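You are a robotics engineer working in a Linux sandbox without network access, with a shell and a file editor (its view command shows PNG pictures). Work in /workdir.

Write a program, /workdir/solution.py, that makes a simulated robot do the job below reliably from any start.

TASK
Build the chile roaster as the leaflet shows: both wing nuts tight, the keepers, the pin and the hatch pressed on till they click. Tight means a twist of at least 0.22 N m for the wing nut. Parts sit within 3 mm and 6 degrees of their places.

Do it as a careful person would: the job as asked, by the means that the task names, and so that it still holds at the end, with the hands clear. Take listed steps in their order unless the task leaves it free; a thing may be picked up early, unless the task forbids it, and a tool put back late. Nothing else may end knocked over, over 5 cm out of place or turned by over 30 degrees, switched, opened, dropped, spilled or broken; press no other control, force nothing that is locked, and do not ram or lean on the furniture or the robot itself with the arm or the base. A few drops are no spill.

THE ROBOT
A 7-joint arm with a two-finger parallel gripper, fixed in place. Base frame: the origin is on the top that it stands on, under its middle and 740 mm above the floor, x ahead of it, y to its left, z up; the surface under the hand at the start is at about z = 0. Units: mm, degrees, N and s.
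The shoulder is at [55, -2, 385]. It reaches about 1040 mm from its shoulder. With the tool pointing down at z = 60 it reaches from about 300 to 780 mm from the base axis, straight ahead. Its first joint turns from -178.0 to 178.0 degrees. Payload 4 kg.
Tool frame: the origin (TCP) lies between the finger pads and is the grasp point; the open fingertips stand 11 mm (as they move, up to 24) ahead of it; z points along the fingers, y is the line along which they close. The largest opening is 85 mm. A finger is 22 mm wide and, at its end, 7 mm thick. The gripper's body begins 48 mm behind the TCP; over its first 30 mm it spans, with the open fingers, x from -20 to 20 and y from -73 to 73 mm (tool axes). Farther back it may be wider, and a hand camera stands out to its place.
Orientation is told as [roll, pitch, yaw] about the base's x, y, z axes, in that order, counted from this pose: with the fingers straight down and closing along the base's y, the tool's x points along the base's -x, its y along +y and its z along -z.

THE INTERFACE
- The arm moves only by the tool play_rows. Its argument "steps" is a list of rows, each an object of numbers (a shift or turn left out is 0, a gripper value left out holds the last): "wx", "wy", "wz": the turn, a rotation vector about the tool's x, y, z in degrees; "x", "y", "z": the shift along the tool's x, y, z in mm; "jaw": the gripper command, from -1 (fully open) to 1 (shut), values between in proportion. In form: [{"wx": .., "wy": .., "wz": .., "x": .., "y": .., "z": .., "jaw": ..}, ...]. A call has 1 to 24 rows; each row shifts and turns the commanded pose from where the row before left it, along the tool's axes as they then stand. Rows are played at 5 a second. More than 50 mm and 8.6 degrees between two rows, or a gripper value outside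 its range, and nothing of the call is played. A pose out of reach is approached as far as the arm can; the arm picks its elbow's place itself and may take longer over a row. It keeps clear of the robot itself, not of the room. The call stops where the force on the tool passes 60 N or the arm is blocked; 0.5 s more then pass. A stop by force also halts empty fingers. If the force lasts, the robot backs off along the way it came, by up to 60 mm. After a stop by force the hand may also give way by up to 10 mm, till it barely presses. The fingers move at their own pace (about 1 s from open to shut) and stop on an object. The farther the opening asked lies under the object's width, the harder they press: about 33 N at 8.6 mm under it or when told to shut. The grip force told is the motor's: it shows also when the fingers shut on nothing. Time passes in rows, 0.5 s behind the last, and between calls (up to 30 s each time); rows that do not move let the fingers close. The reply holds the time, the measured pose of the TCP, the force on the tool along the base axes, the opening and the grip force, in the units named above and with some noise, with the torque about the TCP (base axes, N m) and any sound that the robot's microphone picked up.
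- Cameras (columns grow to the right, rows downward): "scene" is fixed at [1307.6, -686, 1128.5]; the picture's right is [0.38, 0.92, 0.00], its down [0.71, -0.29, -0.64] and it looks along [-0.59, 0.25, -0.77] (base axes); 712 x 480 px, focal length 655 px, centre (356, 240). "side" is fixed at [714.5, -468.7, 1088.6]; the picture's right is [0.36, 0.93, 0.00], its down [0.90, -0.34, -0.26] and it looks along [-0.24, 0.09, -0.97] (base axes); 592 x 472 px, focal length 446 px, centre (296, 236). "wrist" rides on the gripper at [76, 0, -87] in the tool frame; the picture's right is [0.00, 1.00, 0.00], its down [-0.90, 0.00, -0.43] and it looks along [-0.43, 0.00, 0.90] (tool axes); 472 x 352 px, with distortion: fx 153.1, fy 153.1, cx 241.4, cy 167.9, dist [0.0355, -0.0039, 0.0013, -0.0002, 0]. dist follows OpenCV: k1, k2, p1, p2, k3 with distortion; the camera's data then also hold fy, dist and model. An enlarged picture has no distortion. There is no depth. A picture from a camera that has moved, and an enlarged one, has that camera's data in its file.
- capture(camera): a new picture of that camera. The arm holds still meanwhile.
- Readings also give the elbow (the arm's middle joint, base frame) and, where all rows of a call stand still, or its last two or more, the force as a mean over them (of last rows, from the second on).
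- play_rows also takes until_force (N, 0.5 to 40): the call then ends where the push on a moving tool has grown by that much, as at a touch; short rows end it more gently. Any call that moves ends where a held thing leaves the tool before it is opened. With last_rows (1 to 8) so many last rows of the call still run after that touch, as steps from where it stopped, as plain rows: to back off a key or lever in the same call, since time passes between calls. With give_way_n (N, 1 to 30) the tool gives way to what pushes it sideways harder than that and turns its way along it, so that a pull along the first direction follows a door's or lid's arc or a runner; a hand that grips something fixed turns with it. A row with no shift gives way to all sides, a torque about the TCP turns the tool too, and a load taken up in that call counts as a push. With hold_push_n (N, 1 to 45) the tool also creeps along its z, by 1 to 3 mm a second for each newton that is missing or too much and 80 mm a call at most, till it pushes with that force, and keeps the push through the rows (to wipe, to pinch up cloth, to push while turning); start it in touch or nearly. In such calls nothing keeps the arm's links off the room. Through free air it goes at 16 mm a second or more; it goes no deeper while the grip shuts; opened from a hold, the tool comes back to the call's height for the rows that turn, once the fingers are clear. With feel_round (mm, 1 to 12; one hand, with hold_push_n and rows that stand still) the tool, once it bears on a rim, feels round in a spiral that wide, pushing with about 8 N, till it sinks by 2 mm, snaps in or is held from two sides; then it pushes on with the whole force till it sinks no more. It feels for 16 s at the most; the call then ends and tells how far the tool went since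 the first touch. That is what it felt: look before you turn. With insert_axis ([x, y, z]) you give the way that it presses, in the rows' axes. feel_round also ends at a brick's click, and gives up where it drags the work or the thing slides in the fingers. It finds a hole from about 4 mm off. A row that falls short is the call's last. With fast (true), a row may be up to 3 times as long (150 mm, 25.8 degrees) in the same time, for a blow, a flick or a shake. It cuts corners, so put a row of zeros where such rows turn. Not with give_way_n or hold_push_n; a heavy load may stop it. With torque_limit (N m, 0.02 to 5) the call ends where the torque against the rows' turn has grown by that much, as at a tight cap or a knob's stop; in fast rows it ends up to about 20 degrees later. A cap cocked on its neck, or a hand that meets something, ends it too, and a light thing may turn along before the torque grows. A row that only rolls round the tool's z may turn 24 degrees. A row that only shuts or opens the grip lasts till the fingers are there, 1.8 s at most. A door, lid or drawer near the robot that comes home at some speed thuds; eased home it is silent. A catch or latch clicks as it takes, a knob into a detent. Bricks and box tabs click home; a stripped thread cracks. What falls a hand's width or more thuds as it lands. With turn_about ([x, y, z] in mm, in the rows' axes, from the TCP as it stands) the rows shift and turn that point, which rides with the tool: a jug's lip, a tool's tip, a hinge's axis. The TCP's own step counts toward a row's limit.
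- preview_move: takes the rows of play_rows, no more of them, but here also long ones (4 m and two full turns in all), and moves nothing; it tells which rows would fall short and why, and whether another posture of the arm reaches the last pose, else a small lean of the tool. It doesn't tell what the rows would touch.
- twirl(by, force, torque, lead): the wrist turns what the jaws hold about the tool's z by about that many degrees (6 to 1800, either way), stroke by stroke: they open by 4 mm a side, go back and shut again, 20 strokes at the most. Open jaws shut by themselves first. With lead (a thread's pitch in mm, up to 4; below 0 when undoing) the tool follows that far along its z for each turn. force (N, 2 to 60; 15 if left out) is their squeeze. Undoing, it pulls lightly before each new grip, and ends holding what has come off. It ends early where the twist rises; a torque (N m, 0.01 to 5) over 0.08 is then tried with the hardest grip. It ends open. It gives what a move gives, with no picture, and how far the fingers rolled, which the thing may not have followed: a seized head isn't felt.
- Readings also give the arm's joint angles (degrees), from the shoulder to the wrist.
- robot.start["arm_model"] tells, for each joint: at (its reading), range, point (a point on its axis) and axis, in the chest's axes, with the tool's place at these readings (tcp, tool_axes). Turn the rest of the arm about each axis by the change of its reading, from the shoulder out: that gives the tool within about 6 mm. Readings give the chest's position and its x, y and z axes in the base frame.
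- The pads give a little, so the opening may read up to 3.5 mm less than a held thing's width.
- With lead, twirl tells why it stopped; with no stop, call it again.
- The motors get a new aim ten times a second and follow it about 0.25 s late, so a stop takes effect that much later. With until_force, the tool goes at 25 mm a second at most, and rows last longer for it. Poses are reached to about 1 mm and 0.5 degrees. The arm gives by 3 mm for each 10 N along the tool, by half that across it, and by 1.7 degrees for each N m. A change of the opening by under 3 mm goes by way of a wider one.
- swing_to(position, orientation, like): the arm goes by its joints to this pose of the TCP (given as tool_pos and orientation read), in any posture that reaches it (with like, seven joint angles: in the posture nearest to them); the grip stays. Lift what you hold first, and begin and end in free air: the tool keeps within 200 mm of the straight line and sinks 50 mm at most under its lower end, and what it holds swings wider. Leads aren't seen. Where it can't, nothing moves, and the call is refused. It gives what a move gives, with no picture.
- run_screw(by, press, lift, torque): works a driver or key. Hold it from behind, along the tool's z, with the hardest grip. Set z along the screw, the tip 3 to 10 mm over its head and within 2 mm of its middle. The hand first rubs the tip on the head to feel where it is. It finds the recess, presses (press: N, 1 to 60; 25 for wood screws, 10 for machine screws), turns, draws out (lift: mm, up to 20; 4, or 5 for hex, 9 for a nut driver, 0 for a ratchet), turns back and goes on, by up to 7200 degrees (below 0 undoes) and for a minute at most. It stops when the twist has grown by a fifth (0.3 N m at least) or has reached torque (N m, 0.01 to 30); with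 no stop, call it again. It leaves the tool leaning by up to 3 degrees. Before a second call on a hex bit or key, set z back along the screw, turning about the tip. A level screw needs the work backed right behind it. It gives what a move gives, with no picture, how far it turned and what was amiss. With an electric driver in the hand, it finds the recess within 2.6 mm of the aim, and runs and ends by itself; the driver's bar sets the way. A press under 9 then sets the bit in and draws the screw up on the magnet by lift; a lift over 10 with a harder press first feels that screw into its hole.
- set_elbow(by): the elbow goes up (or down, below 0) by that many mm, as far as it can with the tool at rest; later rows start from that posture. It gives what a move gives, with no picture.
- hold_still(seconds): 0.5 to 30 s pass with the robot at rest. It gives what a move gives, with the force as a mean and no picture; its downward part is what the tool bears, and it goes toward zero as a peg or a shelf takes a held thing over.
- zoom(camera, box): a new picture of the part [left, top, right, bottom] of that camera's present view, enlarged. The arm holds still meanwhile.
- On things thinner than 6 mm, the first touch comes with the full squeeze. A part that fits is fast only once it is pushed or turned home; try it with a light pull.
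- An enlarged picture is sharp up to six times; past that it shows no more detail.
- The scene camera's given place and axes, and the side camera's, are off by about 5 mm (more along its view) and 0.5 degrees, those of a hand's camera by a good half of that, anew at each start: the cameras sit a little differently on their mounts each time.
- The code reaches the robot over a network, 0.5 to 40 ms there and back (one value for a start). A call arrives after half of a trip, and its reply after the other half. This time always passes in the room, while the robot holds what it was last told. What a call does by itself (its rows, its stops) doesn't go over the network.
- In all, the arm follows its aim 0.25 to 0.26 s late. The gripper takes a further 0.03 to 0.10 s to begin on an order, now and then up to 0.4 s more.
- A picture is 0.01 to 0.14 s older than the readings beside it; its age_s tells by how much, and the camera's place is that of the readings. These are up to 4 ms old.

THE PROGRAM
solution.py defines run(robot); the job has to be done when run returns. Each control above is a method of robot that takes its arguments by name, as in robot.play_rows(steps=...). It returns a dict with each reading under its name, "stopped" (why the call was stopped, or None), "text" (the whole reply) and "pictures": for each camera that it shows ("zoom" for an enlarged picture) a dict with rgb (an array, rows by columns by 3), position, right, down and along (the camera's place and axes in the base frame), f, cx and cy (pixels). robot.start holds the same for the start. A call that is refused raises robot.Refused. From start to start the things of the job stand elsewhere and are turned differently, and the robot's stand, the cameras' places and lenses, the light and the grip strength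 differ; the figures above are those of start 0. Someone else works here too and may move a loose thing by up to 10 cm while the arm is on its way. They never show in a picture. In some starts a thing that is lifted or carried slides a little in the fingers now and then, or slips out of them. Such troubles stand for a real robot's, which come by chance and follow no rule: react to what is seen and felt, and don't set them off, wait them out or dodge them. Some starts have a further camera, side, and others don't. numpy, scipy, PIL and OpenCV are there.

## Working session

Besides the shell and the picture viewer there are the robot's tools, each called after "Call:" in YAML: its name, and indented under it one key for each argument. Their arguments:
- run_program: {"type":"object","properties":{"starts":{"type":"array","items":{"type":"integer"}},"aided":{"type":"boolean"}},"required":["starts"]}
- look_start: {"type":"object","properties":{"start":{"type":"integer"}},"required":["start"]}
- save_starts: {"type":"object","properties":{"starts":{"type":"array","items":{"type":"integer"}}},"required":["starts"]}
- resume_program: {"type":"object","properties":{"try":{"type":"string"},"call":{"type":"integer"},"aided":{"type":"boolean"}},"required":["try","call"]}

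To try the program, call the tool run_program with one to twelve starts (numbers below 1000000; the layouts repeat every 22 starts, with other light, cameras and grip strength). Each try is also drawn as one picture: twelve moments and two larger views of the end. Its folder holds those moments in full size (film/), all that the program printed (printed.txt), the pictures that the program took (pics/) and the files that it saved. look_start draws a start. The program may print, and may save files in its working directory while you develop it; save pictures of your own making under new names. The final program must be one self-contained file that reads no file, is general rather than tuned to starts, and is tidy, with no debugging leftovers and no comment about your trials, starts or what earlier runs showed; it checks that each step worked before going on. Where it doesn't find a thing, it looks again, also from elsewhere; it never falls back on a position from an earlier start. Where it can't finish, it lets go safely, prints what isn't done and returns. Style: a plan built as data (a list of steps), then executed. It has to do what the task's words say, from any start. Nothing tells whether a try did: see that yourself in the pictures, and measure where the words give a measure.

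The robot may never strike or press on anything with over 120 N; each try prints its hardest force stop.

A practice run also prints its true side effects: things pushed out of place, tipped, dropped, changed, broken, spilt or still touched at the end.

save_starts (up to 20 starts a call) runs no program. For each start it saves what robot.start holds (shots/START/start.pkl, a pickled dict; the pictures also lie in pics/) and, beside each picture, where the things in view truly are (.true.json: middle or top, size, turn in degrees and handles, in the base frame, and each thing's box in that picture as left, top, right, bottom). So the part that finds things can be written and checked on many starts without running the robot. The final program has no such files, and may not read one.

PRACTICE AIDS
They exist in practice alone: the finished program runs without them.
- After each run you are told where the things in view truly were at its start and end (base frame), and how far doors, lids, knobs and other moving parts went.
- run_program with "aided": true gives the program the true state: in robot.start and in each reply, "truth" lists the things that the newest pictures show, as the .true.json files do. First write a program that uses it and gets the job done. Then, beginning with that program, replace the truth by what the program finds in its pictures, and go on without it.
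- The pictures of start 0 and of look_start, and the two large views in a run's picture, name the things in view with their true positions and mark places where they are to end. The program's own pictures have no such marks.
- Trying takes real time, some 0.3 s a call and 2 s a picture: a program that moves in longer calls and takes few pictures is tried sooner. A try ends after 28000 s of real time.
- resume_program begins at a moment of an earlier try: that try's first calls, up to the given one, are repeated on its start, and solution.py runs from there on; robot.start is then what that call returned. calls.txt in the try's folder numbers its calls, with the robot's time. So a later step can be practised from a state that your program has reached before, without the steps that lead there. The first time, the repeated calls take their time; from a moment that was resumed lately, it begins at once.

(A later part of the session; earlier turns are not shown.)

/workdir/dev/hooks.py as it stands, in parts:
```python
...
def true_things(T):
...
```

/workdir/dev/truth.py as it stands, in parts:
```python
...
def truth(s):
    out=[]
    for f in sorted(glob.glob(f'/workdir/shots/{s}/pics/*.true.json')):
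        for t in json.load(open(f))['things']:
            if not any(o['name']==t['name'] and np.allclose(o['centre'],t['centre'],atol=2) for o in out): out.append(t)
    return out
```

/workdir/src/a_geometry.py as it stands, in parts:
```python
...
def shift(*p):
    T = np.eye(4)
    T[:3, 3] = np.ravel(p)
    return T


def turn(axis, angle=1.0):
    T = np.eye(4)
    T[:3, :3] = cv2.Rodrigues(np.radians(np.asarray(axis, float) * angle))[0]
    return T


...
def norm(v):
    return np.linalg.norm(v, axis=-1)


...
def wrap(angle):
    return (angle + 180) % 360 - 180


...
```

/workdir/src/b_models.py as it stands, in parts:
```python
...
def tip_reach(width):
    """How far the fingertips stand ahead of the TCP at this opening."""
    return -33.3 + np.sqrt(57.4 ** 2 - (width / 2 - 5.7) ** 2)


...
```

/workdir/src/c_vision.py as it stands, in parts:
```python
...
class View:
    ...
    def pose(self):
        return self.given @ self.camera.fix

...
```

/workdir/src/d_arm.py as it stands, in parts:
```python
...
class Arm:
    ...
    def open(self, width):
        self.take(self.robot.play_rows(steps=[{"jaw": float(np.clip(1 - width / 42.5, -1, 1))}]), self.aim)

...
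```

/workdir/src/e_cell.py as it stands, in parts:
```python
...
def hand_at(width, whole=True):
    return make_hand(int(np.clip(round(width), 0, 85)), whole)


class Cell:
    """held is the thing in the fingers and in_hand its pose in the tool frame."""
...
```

```bash
cd /workdir; cat src/e_cell.py src/f_grips.py src/g_eyes.py src/h_skills.py
```

```text
# ----------------------------------------------------------------------------
# The work cell: where things are, what is free, and how the hand gets about.
# ----------------------------------------------------------------------------


@dataclass(eq=False)
class Thing:
    kind: str
    pose: np.ndarray
    fitted: bool = False

    @property
    def shape(self):
        return SHAPES[self.kind]

    @property
    def middle(self):
        return apply(self.pose, self.shape.middle)

    @property
    def corners(self):
        return apply(self.pose, self.shape.corners)


def lowest(shapes):
    return min(apply(pose, shape.corners)[:, 2].min() for shape, pose in shapes)


def hand_at(width, whole=True):
    return make_hand(int(np.clip(round(width), 0, 85)), whole)


class Cell:
    """held is the thing in the fingers and in_hand its pose in the tool frame."""

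    def __init__(self, robot):
        self.robot, self.arm = robot, Arm(robot)
        self.things = [Thing("stand", np.eye(4))]
        self.held, self.in_hand = None, None

    def every(self, kind):
        return [thing for thing in self.things if thing.kind == kind]

    def one(self, kind):
        return self.every(kind)[0]

    def moving(self, tool):
        """The shapes that go along with the tool."""
        shapes = [(hand_at(self.arm.width), tool)]
        return shapes + [(self.held.shape, tool @ self.in_hand)] if self.held else shapes

    def room(self, shapes, within, skip=()):
        """How near these shapes come to anything on the table, if nearer than within."""
        for thing in self.things:
            if thing is not self.held and thing not in skip:
                for shape, pose in shapes:
                    within = gap(shape, pose, thing.shape, thing.pose, within)
                    if within <= 0:
                        return within
        return within

    def arm_is_free(self, q):
        """Whether the forearm meets nothing and the elbow stays in front of the leaflet's back."""
        fore = link_poses(q)[1]
        for leaflet in self.every("leaflet"):
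            elbow, shoulder = apply(inverse(leaflet.pose), [fore[:3, 3], SHOULDER])
            if elbow[1] > max(shoulder[1] + 60, 110):
                return False
        return lowest([(LINKS[1], fore)]) > 20 and self.room([(LINKS[1], fore)], 12) >= 12

    def can_reach(self, tool):
        q = posture(tool)
        return q is not None and self.arm_is_free(q)

    def line_is_free(self, start, goal):
        """Whether a straight move keeps clear; at its ends it may be as near to things as they are."""
        distance, angle = apart(start, goal)
        ends = [self.room(self.moving(end), 12) for end in (start, goal)]
        for t in np.linspace(0, 1, int(distance / 15 + angle / 8) + 3)[1:-1]:
            margin = min(12, ends[0] + 0.05 * t * distance, ends[1] + 0.05 * (1 - t) * distance) - 1
            shapes = self.moving(blend(start, goal, t))
            if self.room(shapes, 12) < margin or lowest(shapes) < -1:
                return False
        return True

    def above(self, tool, level):
        """A pose within reach from which this one is a free straight move, with all over this level."""
        rise = max(0.0, level - lowest(self.moving(tool)))
        if rise == 0 and self.room(self.moving(tool), 22) >= 22:
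            return tool
        outward = unit((tool[:3, 3] - SHOULDER) * (1, 1, 0))
        back = -tool[:3, 2] * (1, 1, 0)
        aside = np.cross(Z, outward)
        for offset in (0 * X, rise * back, 40 * outward, -40 * outward, 90 * outward, -90 * outward,
                       -60 * aside, 60 * aside, 90 * (outward - aside), -160 * outward, 160 * outward):
            top = shift(offset + rise * Z) @ tool
            if self.can_reach(top) and self.room(self.moving(top), 22) >= 22 and self.line_is_free(tool, top):
                return top
        return None

    def swing_is_free(self, path):
        for q in path:
            shapes = self.moving(link_poses(q)[2])
            if lowest(shapes) < 30 or self.room(shapes, 18) < 18 or not self.arm_is_free(q):
                return False
        return True

    def travel(self, goal, rest=2):
        """Takes the tool to the goal: straight if that is near and free, else up, across and down."""
        arm = self.arm
        distance, angle = apart(arm.pose, goal)
        if distance < 170 and angle < 35 and self.line_is_free(arm.pose, goal):
            ideal = posture(goal)
            if ideal is not None and np.abs(ideal - arm.joints)[[2, 6]].max() < 45:
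                return arm.move(goal, rest=rest)
        for level in range(135 if distance > 150 else 55, 420, 40):
            here, there = self.above(arm.pose, level), self.above(goal, level)
            if here is None or there is None or posture(there) is None:
                continue
            first, last = posture(here), posture(there)
            if first is None or abs(first[6] - arm.joints[6]) > 90 or here is arm.pose:
                first = arm.joints
            if self.swing_is_free(np.linspace(first, last, int(np.abs(last - first).max() / 5) + 2)):
                break
        else:
            raise Setback("there is no free way for the arm")
        if here is not arm.pose:
            arm.move(here)
        first = arm.joints
        for q in np.linspace(first, last, int(abs(last[0] - first[0]) / 50) + 2)[1:]:
            if not arm.swing(link_poses(q)[2], q):
                for step in np.linspace(first, q, int(np.abs(q - first).max() / 25) + 2)[1:]:
                    arm.move(link_poses(step)[2])
            first = q
        arm.move(goal, rest=rest)


# ----------------------------------------------------------------------------
# Grips, and the search for a grip that suits both where a part is and where it goes.
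# ----------------------------------------------------------------------------

STAND_OFF = 70.0     # the hand comes in along its fingers from this far
REGRIP_COST = 9.0


@dataclass(eq=False)
class Grip:
    """pose: the tool in the part's frame. Only a grip that is exact serves to fit the part."""
    pose: np.ndarray
    width: float
    spare: float
    cost: float
    exact: bool


def grips(centre, across, toward, width, depths, leans=range(-165, 181, 15), cost=0.0, spare=(22, 10), exact=True):
    """Grips that close along across, with the fingertips each of the depths past the centre."""
    for side, lean, (i, depth), (j, extra) in itertools.product((1, -1), leans, enumerate(depths), enumerate(spare)):
        z = apply(turn(across, lean), toward)
        pose = frame(side * np.asarray(across), z, centre + z * (depth - tip_reach(width)))
        yield Grip(pose, width, min(extra, 85 - width), cost + 0.6 * i + 0.8 * j, exact)


def around(axis, first, step):
    return [apply(turn(axis, angle), first) for angle in np.arange(0, 180, step)]


def make_grips():
    upper = range(-75, 76, 15)
    return {
        "upright": [*grips((-33, 0, 85), X, -Z, 5.8, (14,), upper, spare=(30, 14)),
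                    *grips((-33, 0, 100), Y, -Z, 33.8, (10,), upper, 1.5, exact=False)],
        "nut": [*grips((0, 0, 8), Y, -Z, 14, (5, 1, -3), upper),
                *grips((0, 0, 16), X, -Z, 35.6, (10, 5), upper, 0.5)],
        "spreader": [grip for x in (0, -16, 16) for grip in grips((x, 0, 9), Y, -Z, 53.8, (6, 2, -2), upper, abs(x) / 30)],
        "drum": [grip for s in (-1, 1) for grip in grips((s * 58.7, 0, 45.7), X, -Z, 12.6, (26, 16), (0, -10, 10, -20, 20), spare=(20, 10))],
        "keeper": [*grips((0, 0, 10), Y, -Z, 43.4, (7, 3, -1), upper), *grips((0, 0, 10), X, -Z, 15.2, (7, 3, -1), upper, 0.5)],
        "crank": [*grips((10, 0, 0), Y, -Z, 22.2, (9, 5))],
        "pin": [grip for across in around(Z, X, 22.5) for grip in grips((0, 0, 31), across, -Z, 13.8, (7, 4))],
        "hatch": [grip for across in around(Z, X, 22.5) for grip in grips((0, 0, 22), across, -Z, 20, (10, 6, 2), upper)],
    }


GRIPS = make_grips()


@dataclass(eq=False)
class Station:
    """A pose of a part, the way that it is brought there and from how far."""
    pose: np.ndarray
    way: np.ndarray = field(default_factory=lambda: -Z)
    stroke: float = 25.0
    cost: float = 0.0


def awkwardness(cell, thing, station, grip):
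    """How tight or strained it is to hold the thing at the station with this grip; None if it can't be."""
    tool = station.pose @ grip.pose
    shut, opened = hand_at(grip.width + 1), hand_at(grip.width + grip.spare)
    if lowest([(shut, tool), (opened, tool)]) < 1.4:
        return None
    back, lifted = tool @ shift(0, 0, -STAND_OFF), shift(-station.way * (station.stroke + 15)) @ tool
    postures = [posture(pose) for pose in (tool, back, lifted)]
    if any(q is None or abs(q[6] - postures[0][6]) > 70 for q in postures):
        return None
    if thing.kind != "drum" and gap(shut, grip.pose, thing.shape, np.eye(4), 1) < -0.2:
        return None
    shapes = [(opened, blend(tool, back, t)) for t in (0, 0.25, 0.5, 1)] + [(shut, blend(tool, lifted, t)) for t in (0, 0.5, 1)]
    room = cell.room(shapes, 10, [thing])
    if room < 1.5 or not all(cell.arm_is_free(q) for q in postures[:2]):
        return None
    q = postures[0]
    return (10 - room) ** 2 / 25 + max(0, abs(q[6]) - 135) / 25 + max(0, 28 - q[3]) / 20 + abs(q[2]) / 50


def find_route(cell, thing, start, stops, goals):
    """The first grip of the easiest way from start to one of the goals, and the station it leads to."""
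    family = GRIPS[thing.kind]
    fingers = np.array([grip.pose[:3, 2] for grip in family])
    order = itertools.count()

    @functools.cache
    def leaning(station):
        lean = np.degrees(np.arccos(np.clip(-fingers @ station.pose[2, :3], -1, 1)))
        return np.where(lean < (92 if station in goals else 66), (lean / 32) ** 2 + station.cost, np.inf)

    def visit(cost, node, station, grip, path):
        if cost < np.inf:
            heapq.heappush(queue, (cost, next(order), False, node, station, grip, path))

    queue, done = [], set()
    heapq.heappush(queue, (0.0, next(order), True, start, None, None, ()))
    while queue:
        cost, _, checked, node, station, grip, path = heapq.heappop(queue)
        if node in done:
            continue
        if not checked:
            extra = awkwardness(cell, thing, station, grip)
            if extra is not None:
                heapq.heappush(queue, (cost + extra, next(order), True, node, station, grip, path))
            continue
        done.add(node)
        if node in goals:
            return (*path, node)[1:3]
        if node is grip:
            for other in stops + goals * grip.exact:
                visit(cost + leaning(other)[family.index(grip)] + REGRIP_COST * (other in stops), other, other, grip, (*path, grip))
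        else:
            for other, lean in zip(family, leaning(node)):
                visit(cost + lean + other.cost, other, node, other, (*path, node))
    raise Setback(f"no grip leads the {thing.kind} to its place")


# ----------------------------------------------------------------------------
# Looking: enlarged pictures of things, and their poses from these.
# ----------------------------------------------------------------------------

ON_TABLE = (0.3, 0.3, 8, 6, 6, 0.2)
IN_FINGERS = (3, 8, 3, 3, 0.6, 3)
ON_ASSEMBLY = (0.3, 0.3, 0.5, 0.6, 0.6, 0.4)


class Eyes:
    def __init__(self, cell):
        self.cell, self.arm = cell, cell.arm
        pictures = cell.robot.start["pictures"]
        self.cameras = {name: Camera(name, (0.3, 0.3, 0.3, 3, 3, 4) if name == "wrist" else (0.6, 0.6, 0.6, 5, 5, 8))
                        for name in pictures}
        self.whole = {name: View(pictures[name], self.cameras[name]) for name in pictures}
        self.mount = inverse(self.arm.pose) @ self.whole["wrist"].given
        self.fixed = [name for name in pictures if name != "wrist"]

    def prospect(self, name, tool=None):
        """The whole view that a camera would have, with what of the robot stands in it."""
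        view, tool = self.whole[name], self.arm.pose if tool is None else tool
        view.blockers = [(hand_at(self.arm.width, name != "wrist"), tool)]
        if name == "wrist":
            view.given = tool @ self.mount
        else:
            view.blockers += self.arm.links()
        return view

    def zoom(self, name, points, margin=8.0):
        """An enlarged picture that holds these points and a margin of so many mm."""
        whole = self.prospect(name)
        pixels, depth = whole.project(points)
        low, high = np.clip([pixels.min(0), pixels.max(0)], 0, whole.size)
        share = np.clip(((high - low + 2 * margin * whole.f / np.median(depth)) / whole.size).max(), 1 / 6, 1)
        size = share * whole.size
        corner = np.clip((low + high - size) / 2, 0, whole.size - size)
        reply = self.cell.robot.zoom(camera=name, box=np.r_[corner, corner + size].round().astype(int).tolist())
        return View(reply["pictures"]["zoom"], self.cameras[name], whole.blockers)

    def scenery(self, *but):
        return [(thing.shape, thing.pose) for thing in self.cell.things if thing not in but]

    def share_seen(self, name, thing, tool=None):
        """How much of the thing's outline the camera has in plain sight."""
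        view = self.prospect(name, tool)
        points = apply(thing.pose, thing.shape.cloud[::4])
        return np.mean(view.contains(view.project(points)[0]) & view.unblocked(points, self.scenery(thing)))

    def viewpoint(self, thing, distance, lean=0, roll=None):
        """The handiest pose from which the hand's camera sees the thing from this distance."""
        options = []
        outward = unit((thing.middle - SHOULDER) * (1, 1, 0))
        for tilt, spin in itertools.product((0, 20, 40, 55, -20), range(-150, 151, 30) if roll is None else [roll]):
            tool = turn(np.cross(outward, Z), tilt + lean) @ frame(np.cross(outward, Z), -Z) @ turn(Z, spin)
            tool = placed(tool, thing.middle - apply(tool, apply(self.mount, (0, -0.12 * distance, distance))))
            q = posture(tool)
            if q is not None:
                steep = angle_between(apply(tool, self.mount[:3, 3]) - thing.middle, Z)
                options.append((np.abs(q - self.arm.joints).max() / 60 + (steep / 35) ** 2, tool))
        for _, tool in sorted(options, key=lambda option: option[0]):
            shapes = self.cell.moving(tool)
            if lowest(shapes) > 40 and self.cell.room(shapes, 25) >= 25 and self.cell.can_reach(tool):
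                if self.share_seen("wrist", thing, tool) > 0.6:
                    return tool
        return None

    def refit(self, thing, views, doubt=ON_TABLE, axes=np.eye(3), reach=8.0):
        body = Body(thing.shape, thing.pose, doubt, axes)
        fit([body], views, self.scenery(thing), reach=reach)
        trace(thing.kind, [body], views, [thing.pose])
        return body

    def calibrate(self):
        """Corrects all cameras by views of the base from several sides."""
        base, views = self.cell.one("base"), []
        rolls = (-110, 0, 110) if self.arm.joints[6] < 0 else (110, 0, -110)
        for roll, distance in zip(rolls, (300, 260, 300)):
            tool = self.viewpoint(base, distance, roll=-roll)
            if tool is not None:
                self.cell.travel(tool)
                views.append(self.zoom("wrist", base.corners, 15))
        body = Body(base.shape, base.pose, (0.02, 0.02, 3, 8, 8, 0.05))
        fit([body], views, self.scenery(base), [self.cameras["wrist"]], 12)
        trace("calibrate", [body], views, [base.pose])
        base.pose = body.pose
        for name in self.fixed:
            self.align(name, [base], [self.zoom(name, base.corners, 25)], 16)

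    def align(self, name, things, views, reach):
        """Corrects a fixed camera by things whose places are known."""
        bodies = [Body(thing.shape, thing.pose, (1e-3,) * 6) for thing in things]
        fit(bodies, views, self.scenery(*things), [self.cameras[name]], reach)
        trace("align " + name, bodies, views, [thing.pose for thing in things])

    def close_ups(self, thing):
        """Pictures of the thing from the hand, and from each fixed camera that sees it well."""
        return [self.zoom(name, thing.corners) for name in self.cameras
                if name == "wrist" or self.share_seen(name, thing) > 0.25]


# ----------------------------------------------------------------------------
# Skills.
# ----------------------------------------------------------------------------


class Fitter:
    def __init__(self, robot):
        self.cell = Cell(robot)
        self.arm, self.eyes = self.cell.arm, Eyes(self.cell)
        self.grip = None

    def carry_on(self):
        self.cell.held.pose = self.arm.pose @ self.cell.in_hand

    def pick(self, thing, start, grip):
        cell, arm, eyes = self.cell, self.arm, self.eyes
        arm.open(grip.width + grip.spare)
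        cell.travel(thing.pose @ grip.pose @ shift(0, 0, -STAND_OFF))
        body = eyes.refit(thing, [eyes.zoom("wrist", thing.corners)])
        if body.support < 0.5:
            raise Setback(f"the {thing.kind} isn't where it was")
        thing.pose = body.pose
        tool = thing.pose @ grip.pose
        arm.move(tool @ shift(0, 0, -grip.spare - 12))
        arm.move(tool, 5, rest=1, until_force=6)
        arm.shut()
        note("gripped", arm.width, grip.width, (inverse(tool) @ arm.pose)[:3, 3], arm.force)
        cell.held, self.grip = thing, grip
        cell.in_hand = shift(0, -(inverse(arm.pose) @ tool)[1, 3], 0) @ inverse(arm.pose) @ thing.pose
        arm.move(shift(-start.way * (start.stroke + 15)) @ arm.aim, 10, rest=3)
        note("lifted", arm.width, arm.force, arm.torque)

    def check_hold(self, beside=None):
        cell, eyes, thing = self.cell, self.eyes, self.cell.held
        self.carry_on()
        views = eyes.close_ups(thing)
        body = eyes.refit(thing, views, IN_FINGERS, self.arm.pose[:3, :3], 6)
        cell.in_hand = inverse(self.arm.pose) @ body.pose
        self.carry_on()

    def fetch(self, thing, goals):
        start = Station(thing.pose)
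        grip, station = find_route(self.cell, thing, start, [], goals)
        note("route", thing.kind, "lean", angle_between((thing.pose @ grip.pose)[:3, 2], -Z), angle_between((station.pose @ grip.pose)[:3, 2], -Z), grip.width, grip.spare)
        self.pick(thing, start, grip)
        return station

    def tool_for(self, station, short=0.0):
        return shift(-station.way * short) @ station.pose @ inverse(self.cell.in_hand)

    def offset(self, station):
        """How far the held thing is short of the station, and beside the way there."""
        self.carry_on()
        miss = self.cell.held.pose[:3, 3] - station.pose[:3, 3]
        return -miss @ station.way, miss - station.way * (miss @ station.way)

    def bring(self, station):
        self.cell.travel(self.tool_for(station, station.stroke + 12))
        self.check_hold()
        self.arm.move(self.tool_for(station, station.stroke + 5), 5, rest=1)
        note("over", self.offset(station))
        aside = self.offset(station)[1]
        self.arm.move(shift(station.way * 3 - 0.7 * aside) @ self.arm.aim, 5, rest=1)
        note("over", self.offset(station))

    def lower(self, station, force=4, past=2):
        self.arm.line(shift(station.way * (self.offset(station)[0] + past)) @ self.arm.aim, 2.5, until_force=force)
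        note("lowered", self.offset(station), self.arm.force, self.arm.stopped)
        return self.offset(station)[0]

    def let_go(self):
        self.carry_on()
        self.arm.open(self.grip.width + self.grip.spare)
        self.cell.held = None
        self.arm.move(self.arm.pose @ shift(0, 0, -STAND_OFF), 15, rest=2)
```

```bash
cd /workdir; cat dev/core.py dev/hooks.py dev/truth.py dev/viz.py dev/x_nut.py solution.py; ls runs | tail -8
```

```text
import os; os.environ['OMP_NUM_THREADS']='1'; os.environ['OPENBLAS_NUM_THREADS']='1'
import glob,pickle,sys,time
sys.path.insert(0,'/workdir/dev')
for _f in sorted(glob.glob('/workdir/src/*.py')): exec(compile(open(_f).read(),_f,'exec'))
exec(open('/workdir/dev/viz.py').read())
np.set_printoptions(precision=1,suppress=True,linewidth=170)
exec(open('/workdir/dev/hooks.py').read())
import json,re
_N=[0]; _F=[None]
def note(*a):
    f=_F[0]; t=f.arm.reply['time'] if f else 0
    def r(x):
        if isinstance(x,(float,np.floating)): return f'{x:.2f}'.rstrip('0').rstrip('.')
        if isinstance(x,np.ndarray): return '['+' '.join(r(float(v)) for v in x.ravel())+']'
        if isinstance(x,(tuple,list)): return '('+' '.join(r(v) for v in x)+')'
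        return str(x)[:110]
    print(f'{t:.0f}',*[r(x) for x in a],flush=True)
def trace(tag,bodies,views,before):
    _N[0]+=1
    if _F[0] is None: return
    for b,p in zip(bodies,before):
        note(f'fit{_N[0]}',tag,'d',b.axes.T@(apply(b.pose,b.shape.middle)-apply(p,b.shape.middle)),'r',b.axes.T@rotvec(b.pose@inverse(p)),'sup',b.support,b.samples)
    ims=[overlay(v,[(b.shape,b.pose) for b in bodies]) for v in views]
    if ims: mont(ims,f'fit{_N[0]:03d}.jpg',len(ims),(472,352),False)
KIND={'roaster base':'base','roaster upright':'upright','flame spreader':'spreader','mesh drum':'drum','crank':'crank','wing nut':'nut','axle keeper':'keeper','drum hatch':'hatch','linch pin':'pin','crank holder':'holder','chile roaster leaflet':'leaflet'}
def true_things(T):
    out=[]
    for t in T:
        k=KIND[t['name']]; c=np.array(t['centre'],float); R=turn(Z,t['yaw']); sh=SHAPES[k]
        if k=='leaflet': P=placed(R,(c[0],c[1],0))@shift(0,-96,0)
        elif k=='pin' and t['tilt']>170: P=placed(R@turn(X,180),(c[0],c[1],37.2))
        elif k=='pin' and t['tilt']>20: P=shift(c)@R@turn(X,t['tilt'])@shift(0,0,-18.6)
        elif k=='crank' and t['tilt']>20: P=shift(c)@R@turn(X,t['tilt'])@shift(-sh.middle)
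        elif k=='crank': P=shift(c)@R@shift(-sh.middle)
        else: P=placed(R,(c[0],c[1],0))@shift(-sh.middle[0],0,-sh.low[2] if k!='base' else 0)
        out.append(Thing(k,P))
    return out
def seed(f,robot):
    """things from the saved truth of the layout whose base is nearest"""
    from truth import truth
    tp=np.array(robot.start['tool_pos'])
    s=min(range(20),key=lambda s:norm(np.array(pickle.load(open(f'/workdir/shots/{s}/start.pkl','rb'))['tool_pos'])-tp))
    T=truth(s)
    if not any('leaflet' in t['name'] for t in T): T+= [LEAF[s]] if s in LEAF else []
    f.cell.things+=true_things(T); f.layout=s
    b=f.cell.one('base')
    if f.cell.every('leaflet') and f.cell.one('leaflet').pose[:3,0]@b.pose[:3,0]<0: b.pose=b.pose@turn(Z,180)
    note('layout',s,sorted(t.kind for t in f.cell.things))
LEAF={}
def save(f,tag):
    robot=f.cell.robot; f.cell.robot=f.arm.robot=None
    import types
    pickle.dump(dict(things=[(t.kind,t.pose,t.fitted) for t in f.cell.things],held=f.cell.things.index(f.cell.held) if f.cell.held else None,in_hand=f.cell.in_hand,
        grip=None if f.grip is None else vars(f.grip),fix={k:c.fix for k,c in f.eyes.cameras.items()},mount=f.eyes.mount,start=f.first,aim=f.arm.aim,tag=tag,layout=f.layout,
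        pos=f.arm.reply['tool_pos'],extra=getattr(f,'extra',None)),open(f"ck_{f.arm.reply['time']:.1f}.pkl",'wb'))
    f.cell.robot=f.arm.robot=robot; note('CHECKPOINT',tag,f.arm.reply['time'])
def begin(robot):
    st=robot.start
    if st['time']==0:
        f=Fitter(robot); _F[0]=f; f.first=st; f.tag=None; return f
    c=[pickle.load(open(p,'rb')) for p in sorted(glob.glob(f"/workdir/runs/*/ck_*.pkl")) if abs(float(p.split('ck_')[1][:-4])-st['time'])<1.5]
    d=min(c[::-1],key=lambda d:round(norm(np.array(d['pos'])-st['tool_pos'])))
    robot.start=d['start']; f=Fitter(robot); _F[0]=f; f.first=d['start']; f.arm.take(st,d['aim'])
    f.cell.things=[Thing(*t) for t in d['things']]; f.cell.held=None if d['held'] is None else f.cell.things[d['held']]; f.cell.in_hand=d['in_hand']
    f.grip=d['grip'] and Grip(**d['grip']); f.layout=d['layout']; f.tag=d['tag']; f.extra=d['extra']
    for k,x in d['fix'].items(): f.eyes.cameras[k].fix=x
    note('RESUMED',d['tag']); return f
import json,glob,pickle,numpy as np
def truth(s):
    out=[]
    for f in sorted(glob.glob(f'/workdir/shots/{s}/pics/*.true.json')):
        for t in json.load(open(f))['things']:
            if not any(o['name']==t['name'] and np.allclose(o['centre'],t['centre'],atol=2) for o in out): out.append(t)
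    return out
import sys; sys.path.insert(0,'/workdir/dev')
from mont import mont
def overlay(view,items,scale=1,others=(),crop=None):
    im=cv2.resize(view.rgb,None,fx=scale,fy=scale,interpolation=cv2.INTER_CUBIC)
    allp=[]
    for k,(shape,pose) in enumerate(items):
        P,D,rim=view.outline(shape,pose,[o for j,o in enumerate(items) if j!=k]+list(others),most=3000)
        if not len(P): continue
        px=(view.project(apply(pose,P))[0]+.5)*scale-.5; allp.append(px)
        for u,r in zip(px,rim): cv2.circle(im,tuple(np.round(u*16).astype(int)),12,(0,255,0) if r else (0,255,255),-1,cv2.LINE_AA,4)
    return im
def stance(f,nut,seat):
    cell=f.cell; options=[]
    for lean,side in itertools.product((20,26,14,8),(0,180)):
        st=shift(0,0,10)@turn(Y,lean)@turn(Z,side)@DOWN@shift(0,0,4-tip_reach(14))
        def free(a):
            ends=[seat@shift(0,0,z)@turn(Z,a)@st for z in (19,25)]
            q=posture(ends[0])
            return q is not None and abs(q[6])<155 and cell.room([(hand_at(w),ends[0]) for w in (14,30,46)],2,[nut])>=2 and cell.arm_is_free(q)
        ok=np.array([free(a) for a in range(-60,61,5)]); note(lean,side,''.join('#' if o else '.' for o in ok))
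        runs=[list(g) for k,g in itertools.groupby(zip(range(-60,61,5),ok),lambda p:p[1]) if k]
        for r in runs: options.append((min(r[-1][0]-r[0][0],90)-lean/10-abs(posture(seat@shift(0,0,19)@turn(Z,r[len(r)//2][0])@st)[6])/60,st,r[0][0],r[-1][0]))
    return max(options,key=lambda o:o[0])[1:]
exec(open('/workdir/dev/core.py').read())
def run(robot):
    f=begin(robot); cell,arm,eyes=f.cell,f.arm,f.eyes
    base=cell.one('base')
    nut=cell.every('nut')[1]
    seat=base.pose@shift(STUD_X,0,0)
    def look():
        b=eyes.refit(nut,eyes.close_ups(nut),(1,1,30,.3,.3,3)); 
        if b.support<.8:
            V=eyes.close_ups(nut); c=[]
            for a in range(0,180,15):
                b=Body(nut.shape,nut.pose@turn(Z,a),(1,1,10,.3,.3,3)); fit([b],V,eyes.scenery(nut),reach=3); c.append(b)
            b=max(c,key=lambda b:b.support); trace('nut',[b],V,[nut.pose])
        nut.pose=b.pose; P=inverse(seat)@nut.pose; a=np.degrees(np.arctan2(P[1,0],P[0,0])); note('nut',P[:3,3],a); return P[2,3],a
    exec(open('/workdir/dev/x_nut.py').read(),globals())
    z,a=look()
    st,lo,hi=stance(f,nut,seat); note('range',lo,hi)
    def tool(t): return seat@shift(0,0,z)@turn(Z,t)@st
    arm.open(46); at=None
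    for k in range(40):
        opts=[]
        for kind,ms in ((0,range(-20,21,5)),(90,range(-20,21,5))):
            for m in ms:
                t=(a-kind-m+90)%180-90
                if lo+10<=t<=hi+1: opts.append((t-lo-abs(m)*1.2,t,kind,m))
        _,t,kind,m=max(opts)
        if at is None: cell.travel(tool(t)@shift(0,0,-40)); arm.aim=arm.pose; arm.move(tool(t),8)
        else: arm.follow([tool(u) for u in np.linspace(at,t,int(abs(t-at)/8.3)+2)[1:]])
        arm.shut(); w=arm.width; F=arm.force
        ok=arm.follow([tool(u) for u in np.linspace(t,lo,int(abs(t-lo)/8.3)+2)[1:]],torque_limit=0.12)
        P=inverse(seat)@arm.pose@inverse(st); at=np.degrees(np.arctan2(P[1,0],P[0,0]))
        a-=t-at; z-=(t-at)/360
        note(k,kind,m,t,at,'w',w,arm.width,F,arm.force,arm.torque,P[:3,3],arm.stopped and arm.stopped[:60])
        if not ok: break
        arm.open(46)
    f.extra=(st,at,z,a); nut.pose=seat@shift(0,0,z)@turn(Z,a)
    save(f,'snug')
013_start1
013_start8
014_start1
015_start1
016_start1
017_start1
018_start1
019_start1
```

View /workdir/start0/pics/000_scene.png

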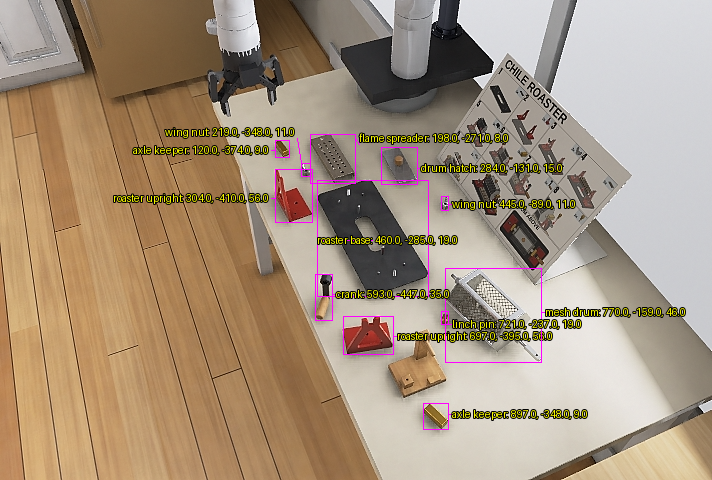

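```bash
cd /workdir; cat dev/leaf.py; ls pics | head -30; ls dev/*.png dev/*.jpg /tmp/*.png /tmp/*.jpg 2>/dev/null | head -50; cat runs/019_start1/printed.txt | head -60
```

```text
exec(open('/workdir/dev/core.py').read())
from truth import truth
for s in (1,7,9,2):
    d=pickle.load(open(f'shots/{s}/start.pkl','rb')); T=true_things(truth(s))
    V=[View(d['pictures'][k],Camera(k,(1,)*6)) for k in('scene','side')]
    l=[t for t in T if t.kind=='leaflet'][0]; b=Body(l.shape,l.pose,(.01,.01,5,20,20,.01)); fit([b],V,reach=20); print(s,(inverse(l.pose)@b.pose)[:3,3],b.support)
leaf.png
leaf2.png
m.png
/tmp/a.png
/tmp/b.png
/tmp/c.png
113 RESUMED nut on
113 fit1 nut d [-0.03 -0.15 0.03] r [-0.4 0.7 0.32] sup 0.97 326
113 nut [-0.05 0.36 25.19] -17.83
113 20 0 .........###########.....
113 20 180 ....#####................
113 26 0 .........................
113 26 180 .........................
113 14 0 ......###.#########......
113 14 180 ......####...............
113 8 0 .......###########.......
113 8 180 .......###########.......
113 range -25 25
130 0 0 -5 -12.83 -25.15 w 15 15 [0.14 0.22 -0.05] [0.5 0 2.2] [-0.01 0.01 0.01] [0.95 -0.22 25.41] None
135 1 0 -20 -10.15 -25.28 w 13.9 13.9 [0.02 0.06 -0.07] [1.9 0.8 0.3] [-0.03 0 0.05] [0.98 -0.22 24.81] None
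140 2 90 20 24.72 -24.98 w 34.6 13.9 [0.13 -0.1 0.52] [-2.4 0.5 0.8] [0.01 0.02 0.06] [2.05 -1.06 24.4] None
146 3 90 0 -4.98 -24.87 w 13.8 13.8 [0.33 -0.07 0.12] [-1 2 0.3] [0.03 0 -0.04] [1.11 -0.52 24.41] None
151 4 90 -10 -14.87 -25.17 w 14.2 14.2 [0.43 0.55 0.48] [0.8 0.6 0] [0.01 0.02 -0.01] [1.06 -0.29 25.11] None
Traceback (most recent call last):
  File "solution.py", line 26, in run
    _,t,kind,m=max(opts)
               ~~~^^^^^^
ValueError: max() iterable argument is empty
```

View /workdir/pics/leaf.png

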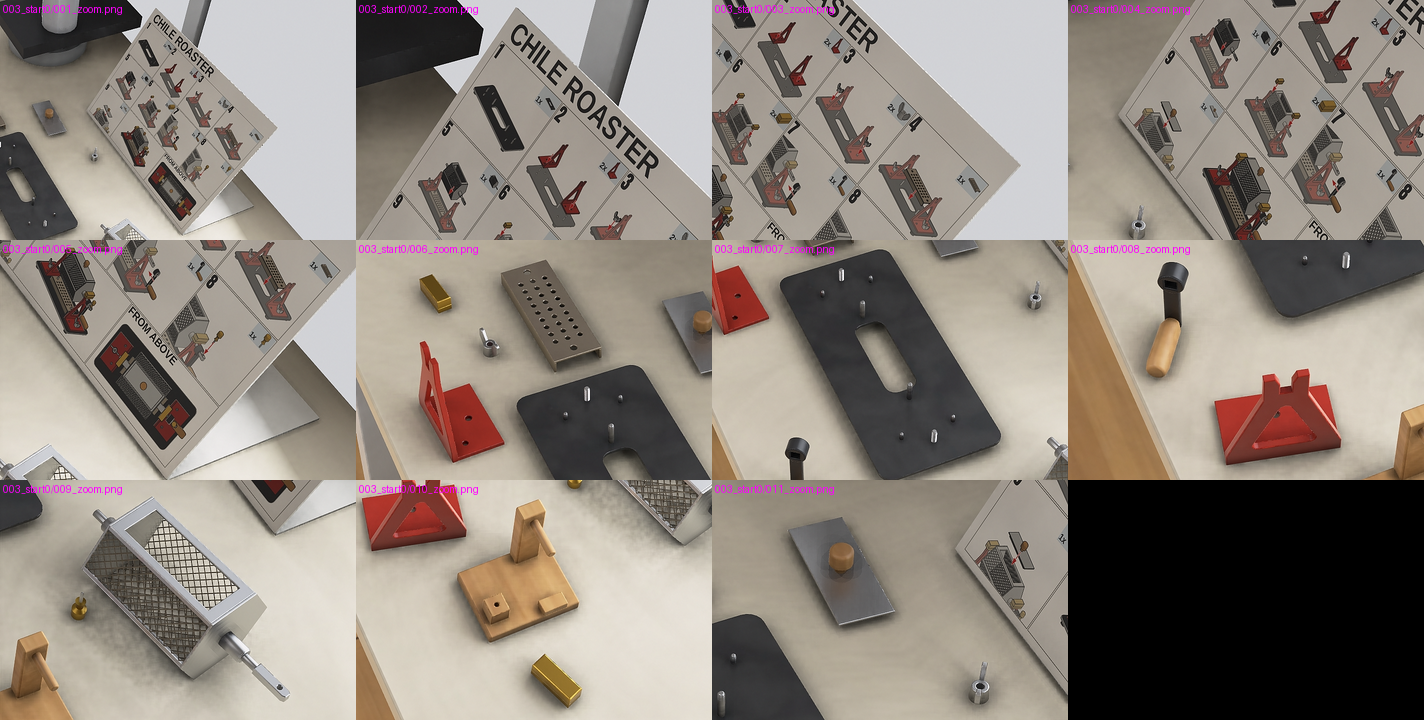

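View /workdir/pics/leaf2.png

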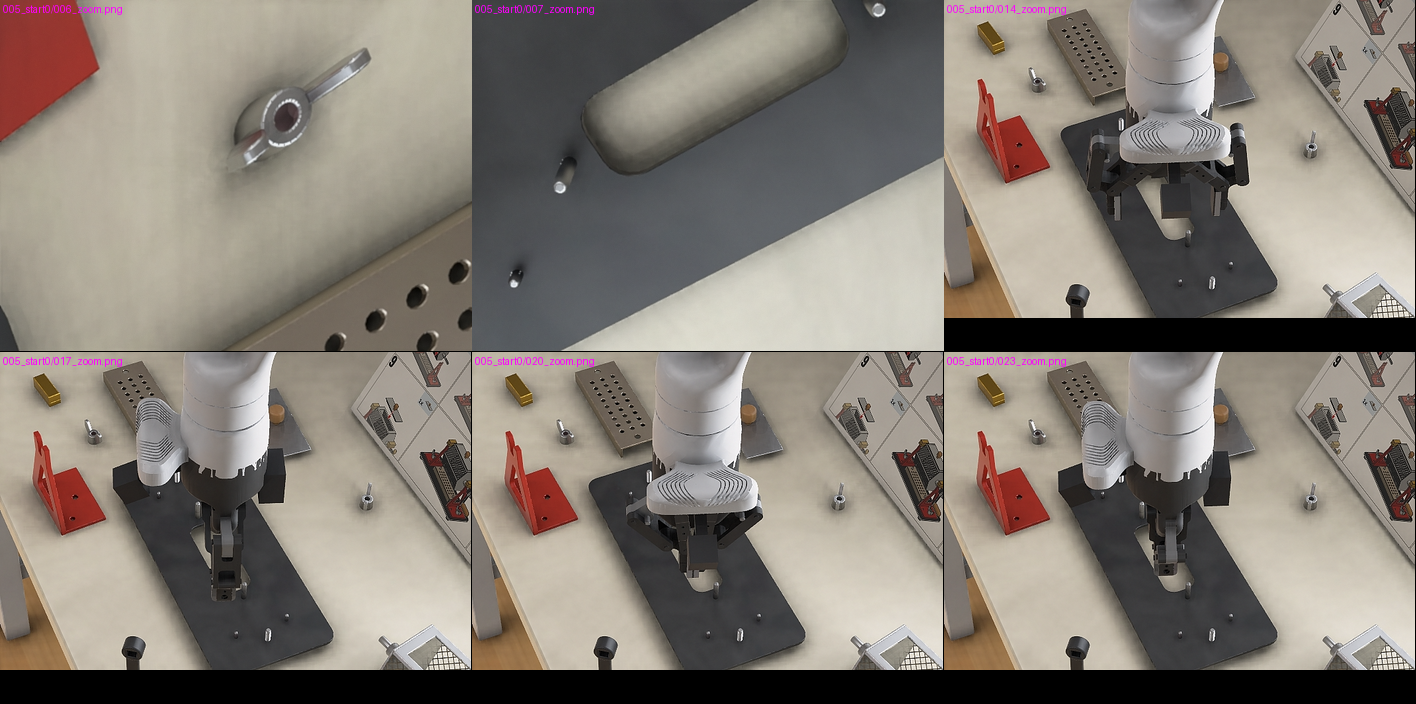

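```bash
cd /workdir; ls runs/019_start1 runs/019_start1/film runs/013_start1 | head -80
```

```text
runs/013_start1:
calls.txt
ck_114.1.pkl
ck_77.0.pkl
film
film.png
fit001.jpg
fit002.jpg
fit003.jpg
fit004.jpg
fit005.jpg
fit006.jpg
fit007.jpg
fit008.jpg
fit009.jpg
fit010.jpg
fit011.jpg
fit012.jpg
pics
printed.txt
solution.py

runs/019_start1:
calls.txt
film
film.png
fit001.jpg
pics
printed.txt
solution.py

runs/019_start1/film:
00_113s.png
01_113s.png
02_125s.png
03_125s.png
04_132s.png
05_132s.png
06_141s.png
07_141s.png
08_149s.png
09_149s.png
10_153s.png
11_153s.png
```

```bash
cd /workdir; for r in 014 015 016 017 018; do echo == $r; tail -n +3 runs/${r}_start1/printed.txt | cut -c1-170 | head -22; done; cat runs/016_start1/solution.py | tail -22
```

```text
== 014
114 nut [-0.28 0.29 25.13] -18.04
119 down None
120 circled False [-0.9 0.2 -0.5] stopped in row 3: the force on the tool changed by as much as was asked; the commanded pose now lies on the ro [14.4 8.82 39.13]
122 fit2 nut d [-0.46 1.36 -0.03] r [-0.4 0.17 -9.36] sup 0.95 517
122 nut [0.02 -1.02 25.1] -27.39
122 CHECKPOINT run down 121.9
== 015
114 nut [-0.24 0.42 25.05] -17.95
119 pushed False [0 -0.5 0.3] stopped in row 2: the force on [-6.31 17.23 40.19]
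121 fit2 nut d [-0.05 0.02 0.09] r [-0.63 0.26 4.43] sup 0.95 357
121 nut [-0.14 0.49 25.14] -13.51
121 CHECKPOINT run down 120.8
== 016
114 nut [-0.24 0.42 25.06] -17.89
121 pushed 1 False [0 -0.5 0.3] stopped in row 13: the force o [10.62 -19.1 32.88]
124 fit2 nut d [0.2 -0.53 -1.36] r [-0.45 -1.4 -17.74] sup 0.59 199
124 fit3 nut d [-0.11 -0.07 -0.6] r [1.04 0.46 79.28] sup 0.92 260
124 nut [0.01 0.02 24.47] 61.36
124 CHECKPOINT run down 123.5
== 017
114 nut [-0.24 0.41 25.1] -17.9
120 (0 21) [-0.03 0.14 0.04] [-0.17 21.08 32.99]
121 (6 21) [0.12 0.06 0.24] [5.52 20.5 33.19]
122 (12 19) [0.17 -0.31 -0.21] [11.74 17.79 32.08]
124 (17 15) [-0.03 -0.14 0.25] [16.75 14.49 32.88]
125 (20 10) [-0.65 1.96 0.02] [19.78 10.35 32.38]
126 (21 3) [0.18 2.51 0.01] [20.79 3.84 32.58]
128 (21 -3) [0.68 1.85 0.36] [20.75 -2.24 32.58]
129 (20 -10) [0.37 0.34 0.14] [19.99 -10.13 32.78]
130 (17 -15) [1.14 -0.21 0.18] [17.14 -14.85 32.78]
132 (12 -19) [1.43 0.59 0.29] [12.79 -18.51 32.78]
133 (6 -20) [2.37 -0.25 0.26] [6.3 -19.62 32.88]
134 (0 -20) [4.72 -0.41 1.26] [1.69 -19.52 32.79]
136 (-6 -20) [0.11 -0.24 -0.08] [-6.51 -18.92 33.39]
140 (-6 21) [-0.02 0.16 0.15] [-5.87 20.96 32.69]
141 (0 21) [0.14 0.1 -0.11] [-0.22 21.39 33.49]
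143 (6 21) [0.06 0.06 0.09] [5.6 20.99 33.19]
144 (12 19) [-1.17 1.5 -0.3] [12.18 19.14 33.08]
145 (17 15) [-0.03 -0 -0.04] [17.23 14.91 32.68]
147 (20 10) [-0.92 2.33 0.39] [20.16 10.75 31.88]
148 (21 3) [1.48 0.91 -0.49] [21.72 3.69 32.58]
149 (21 -3) [0.23 0.2 0.29] [21.01 -2.49 32.88]
== 018
114 nut [-0.24 0.43 25.06] -17.89
120 pushed 2 False [-0.1 -0.3 -0.1] stopped in row 7:  [17.39 9.37 36.22]
122 fit2 nut d [-0.37 0.7 -0.04] r [-0 0.26 -16.42] sup 0.93 379
122 nut [0.11 -0.29 25.02] -34.31
126 pushed 3 True [-2.4 -0.9 1.1] None [6.39 -19.46 35.4]
130 pushed 0 False [-0.8 0.5 0.2] stopped in row 5:  [-2.32 20.83 34.72]
132 fit3 nut d [-0.39 -0.15 -0.66] r [-0.82 -1.24 -0.97] sup 0.51 374
132 fit4 nut d [-0.33 -0.16 -0.45] r [0.38 1.55 74.02] sup 0.96 329
132 nut [0.59 -0.36 24.57] 39.71
137 pushed 0 False [0.1 -0.8 -0.1] stopped in row 6:  [1.66 21.19 35.62]
139 fit5 nut d [-0.03 0.05 0.08] r [-0.68 -0.35 -19.02] sup 0.96 356
139 nut [0.6 -0.29 24.65] 20.69
144 pushed 0 True [-2.7 0 0.6] None [5.9 -19.42 34.79]
148 pushed 0 False [0 0 0.5] stopped in row 6:  [-0.34 19.1 35.82]
150 fit6 nut d [0.12 -0.06 -0.99] r [0.15 -0.21 6.67] sup 0.95 319
150 nut [0.43 -0.23 23.66] 27.35
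154 pushed 0 False [0.9 0.4 0.8] stopped in row 10: [18.51 7.44 34.31]
156 fit7 nut d [-0.73 0.83 -1.67] r [0.76 0.38 8.33] sup 0.47 334
156 fit8 nut d [-0.68 2.14 -0.5] r [-0.84 1.09 122.22] sup 0.92 383
156 nut [0.64 -2.49 23.16] 149.59
162 pushed 2 False [0 -0.8 1] stopped in row 12: [11.91 -17.77 34.61]
164 fit9 nut d [-0.1 0.13 0.15] r [0.62 0 -13.06] sup 0.44 396
            for a in range(0,180,15):
                b=Body(nut.shape,nut.pose@turn(Z,a),(1,1,10,.3,.3,3)); fit([b],V,eyes.scenery(nut),reach=3); c.append(b)
            b=max(c,key=lambda b:b.support); trace('nut',[b],V,[nut.pose])
        nut.pose=b.pose; P=inverse(seat)@nut.pose; a=np.degrees(np.arctan2(P[1,0],P[0,0])); note('nut',P[:3,3],a); return P[2,3],a
    arm.shut()
    R=min((seat@turn(Z,s)@DOWN for s in (0,180)),key=lambda T:apart(T,arm.pose)[1])
    def finger(x,y,z): return placed(R,apply(seat,(x,y,z+tip_reach(0))))
    path=[(-6,21),(0,21),(6,21),(12,19),(17,15),(20,10),(21,3),(21,-3),(20,-10),(17,-15),(12,-19),(6,-20),(0,-20),(-6,-20)]
    z,a=look()
    cell.travel(finger(-6,21,55))
    for k in range(4):
        first=next(i for i,p in enumerate(path) if gap(hand_at(0),finger(*p,35),nut.shape,nut.pose,5)>3)
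        for j in range(3):
            arm.move(finger(*path[first],52),rest=1)
            ok=arm.follow([finger(*path[first],43)]+[finger(x,y,35) for x,y in path[first:]],until_force=3.5)
            note('pushed',first,ok,arm.force,arm.stopped and arm.stopped[:30],(inverse(seat)@arm.pose@shift(0,0,tip_reach(0)))[:3,3])
            arm.move(shift(0,0,18)@arm.aim,10); first=0
            if not ok: break
        arm.move(shift(0,0,25)@arm.aim,rest=2)
        z,a=look()
        if not ok: break
    save(f,'run down')
```

```bash
cd /workdir; cat > dev/t_wing.py <<'E'
exec(open('/workdir/dev/core.py').read())
from truth import truth
class R0: pass
def mkcell(s):
    r=R0(); r.start=pickle.load(open(f'/workdir/shots/{s}/start.pkl','rb')); c=Cell(r); c.things+=true_things(truth(s)); return c
def wing_grip(lean,side):
    # inner corner of fingertip at (r,z)
    r,z=(8.8,8) if lean<5 else (8.6,9) if lean<15 else (8,11.5) if lean<25 else (6,14.5) if lean<35 else (5,17)
    return shift(r,0,z)@turn(Y,lean)@shift(11,0,0)@turn(Z,side)@DOWN@shift(0,0,-tip_reach(4))
if __name__=='__main__':
  up=SHAPES['upright']
  for lean in (0,10,20,30,40):
    for side in (0,180):
      for w in (4,12):
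        print(lean,side,w,''.join('#' if min(gap(hand_at(w),shift(0,0,5+dz)@turn(Z,a)@wing_grip(lean,side),up,np.eye(4),3) for dz in (0,6))>=2 else '.' for a in range(-120,121,5)))
  for s in range(20):
    c=mkcell(s); b=c.one('base')
    for e in (0,180):
        seat=b.pose@turn(Z,e)@shift(126,0,19); d=(seat[:3,3]-SHOULDER)*(1,1,0)
        print(s,e,round(norm(d)),'az',round(np.degrees(np.arctan2(d[1],d[0]))),'dir',round(wrap(np.degrees(np.arctan2(seat[1,0],seat[0,0])-np.arctan2(d[1],d[0])))),end=' | ')
    print()
E
python dev/t_wing.py
```

```text
0 0 4 .............#######################.............
0 0 12 .............#######################.............
0 180 4 .............#######################.............
0 180 12 .............#######################.............
10 0 4 ..........#############################..........
10 0 12 ...........###########################...........
10 180 4 ..........#############################..........
10 180 12 ...........###########################...........
20 0 4 .........###############################.........
20 0 12 .........###############################.........
20 180 4 .........###############################.........
20 180 12 .........###############################.........
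30 0 4 .......###################################.......
30 0 12 .......###################################.......
30 180 4 .......###################################.......
30 180 12 .......###################################.......
40 0 4 .....#######################################.....
40 0 12 ......#####################################......
40 180 4 .....#######################################.....
40 180 12 ......#####################################......
0 0 598 az -28 dir 28 | 0 180 395 az -46 dir -134 | 
1 0 625 az 29 dir -19 | 1 180 394 az 40 dir 150 | 
2 0 442 az 62 dir 119 | 2 180 606 az 41 dir -40 | 
3 0 459 az 56 dir 120 | 3 180 626 az 35 dir -39 | 
4 0 433 az 45 dir 137 | 4 180 641 az 29 dir -27 | 
5 0 436 az 62 dir 118 | 5 180 597 az 40 dir -40 | 
6 0 484 az 55 dir 130 | 6 180 676 az 38 dir -33 | 
7 0 367 az 8 dir 127 | 7 180 557 az -13 dir -32 | 
8 0 382 az 48 dir 132 | 8 180 581 az 29 dir -29 | 
9 0 425 az 86 dir 139 | 9 180 637 az 71 dir -26 | 
10 0 407 az 57 dir 126 | 10 180 590 az 37 dir -34 | 
11 0 421 az 62 dir 116 | 11 180 579 az 39 dir -41 | 
12 0 414 az 36 dir 141 | 12 180 630 az 21 dir -24 | 
13 0 367 az 8 dir 127 | 13 180 557 az -13 dir -32 | 
14 0 461 az 57 dir 123 | 14 180 636 az 37 dir -37 | 
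15 0 410 az 25 dir 158 | 15 180 650 az 17 dir -14 | 
16 0 497 az 51 dir 129 | 16 180 685 az 34 dir -34 | 
17 0 442 az 45 dir 136 | 17 180 647 az 29 dir -28 | 
18 0 501 az 54 dir 126 | 18 180 680 az 37 dir -37 | 
19 0 423 az 51 dir 131 | 19 180 617 az 33 dir -31 | 
```

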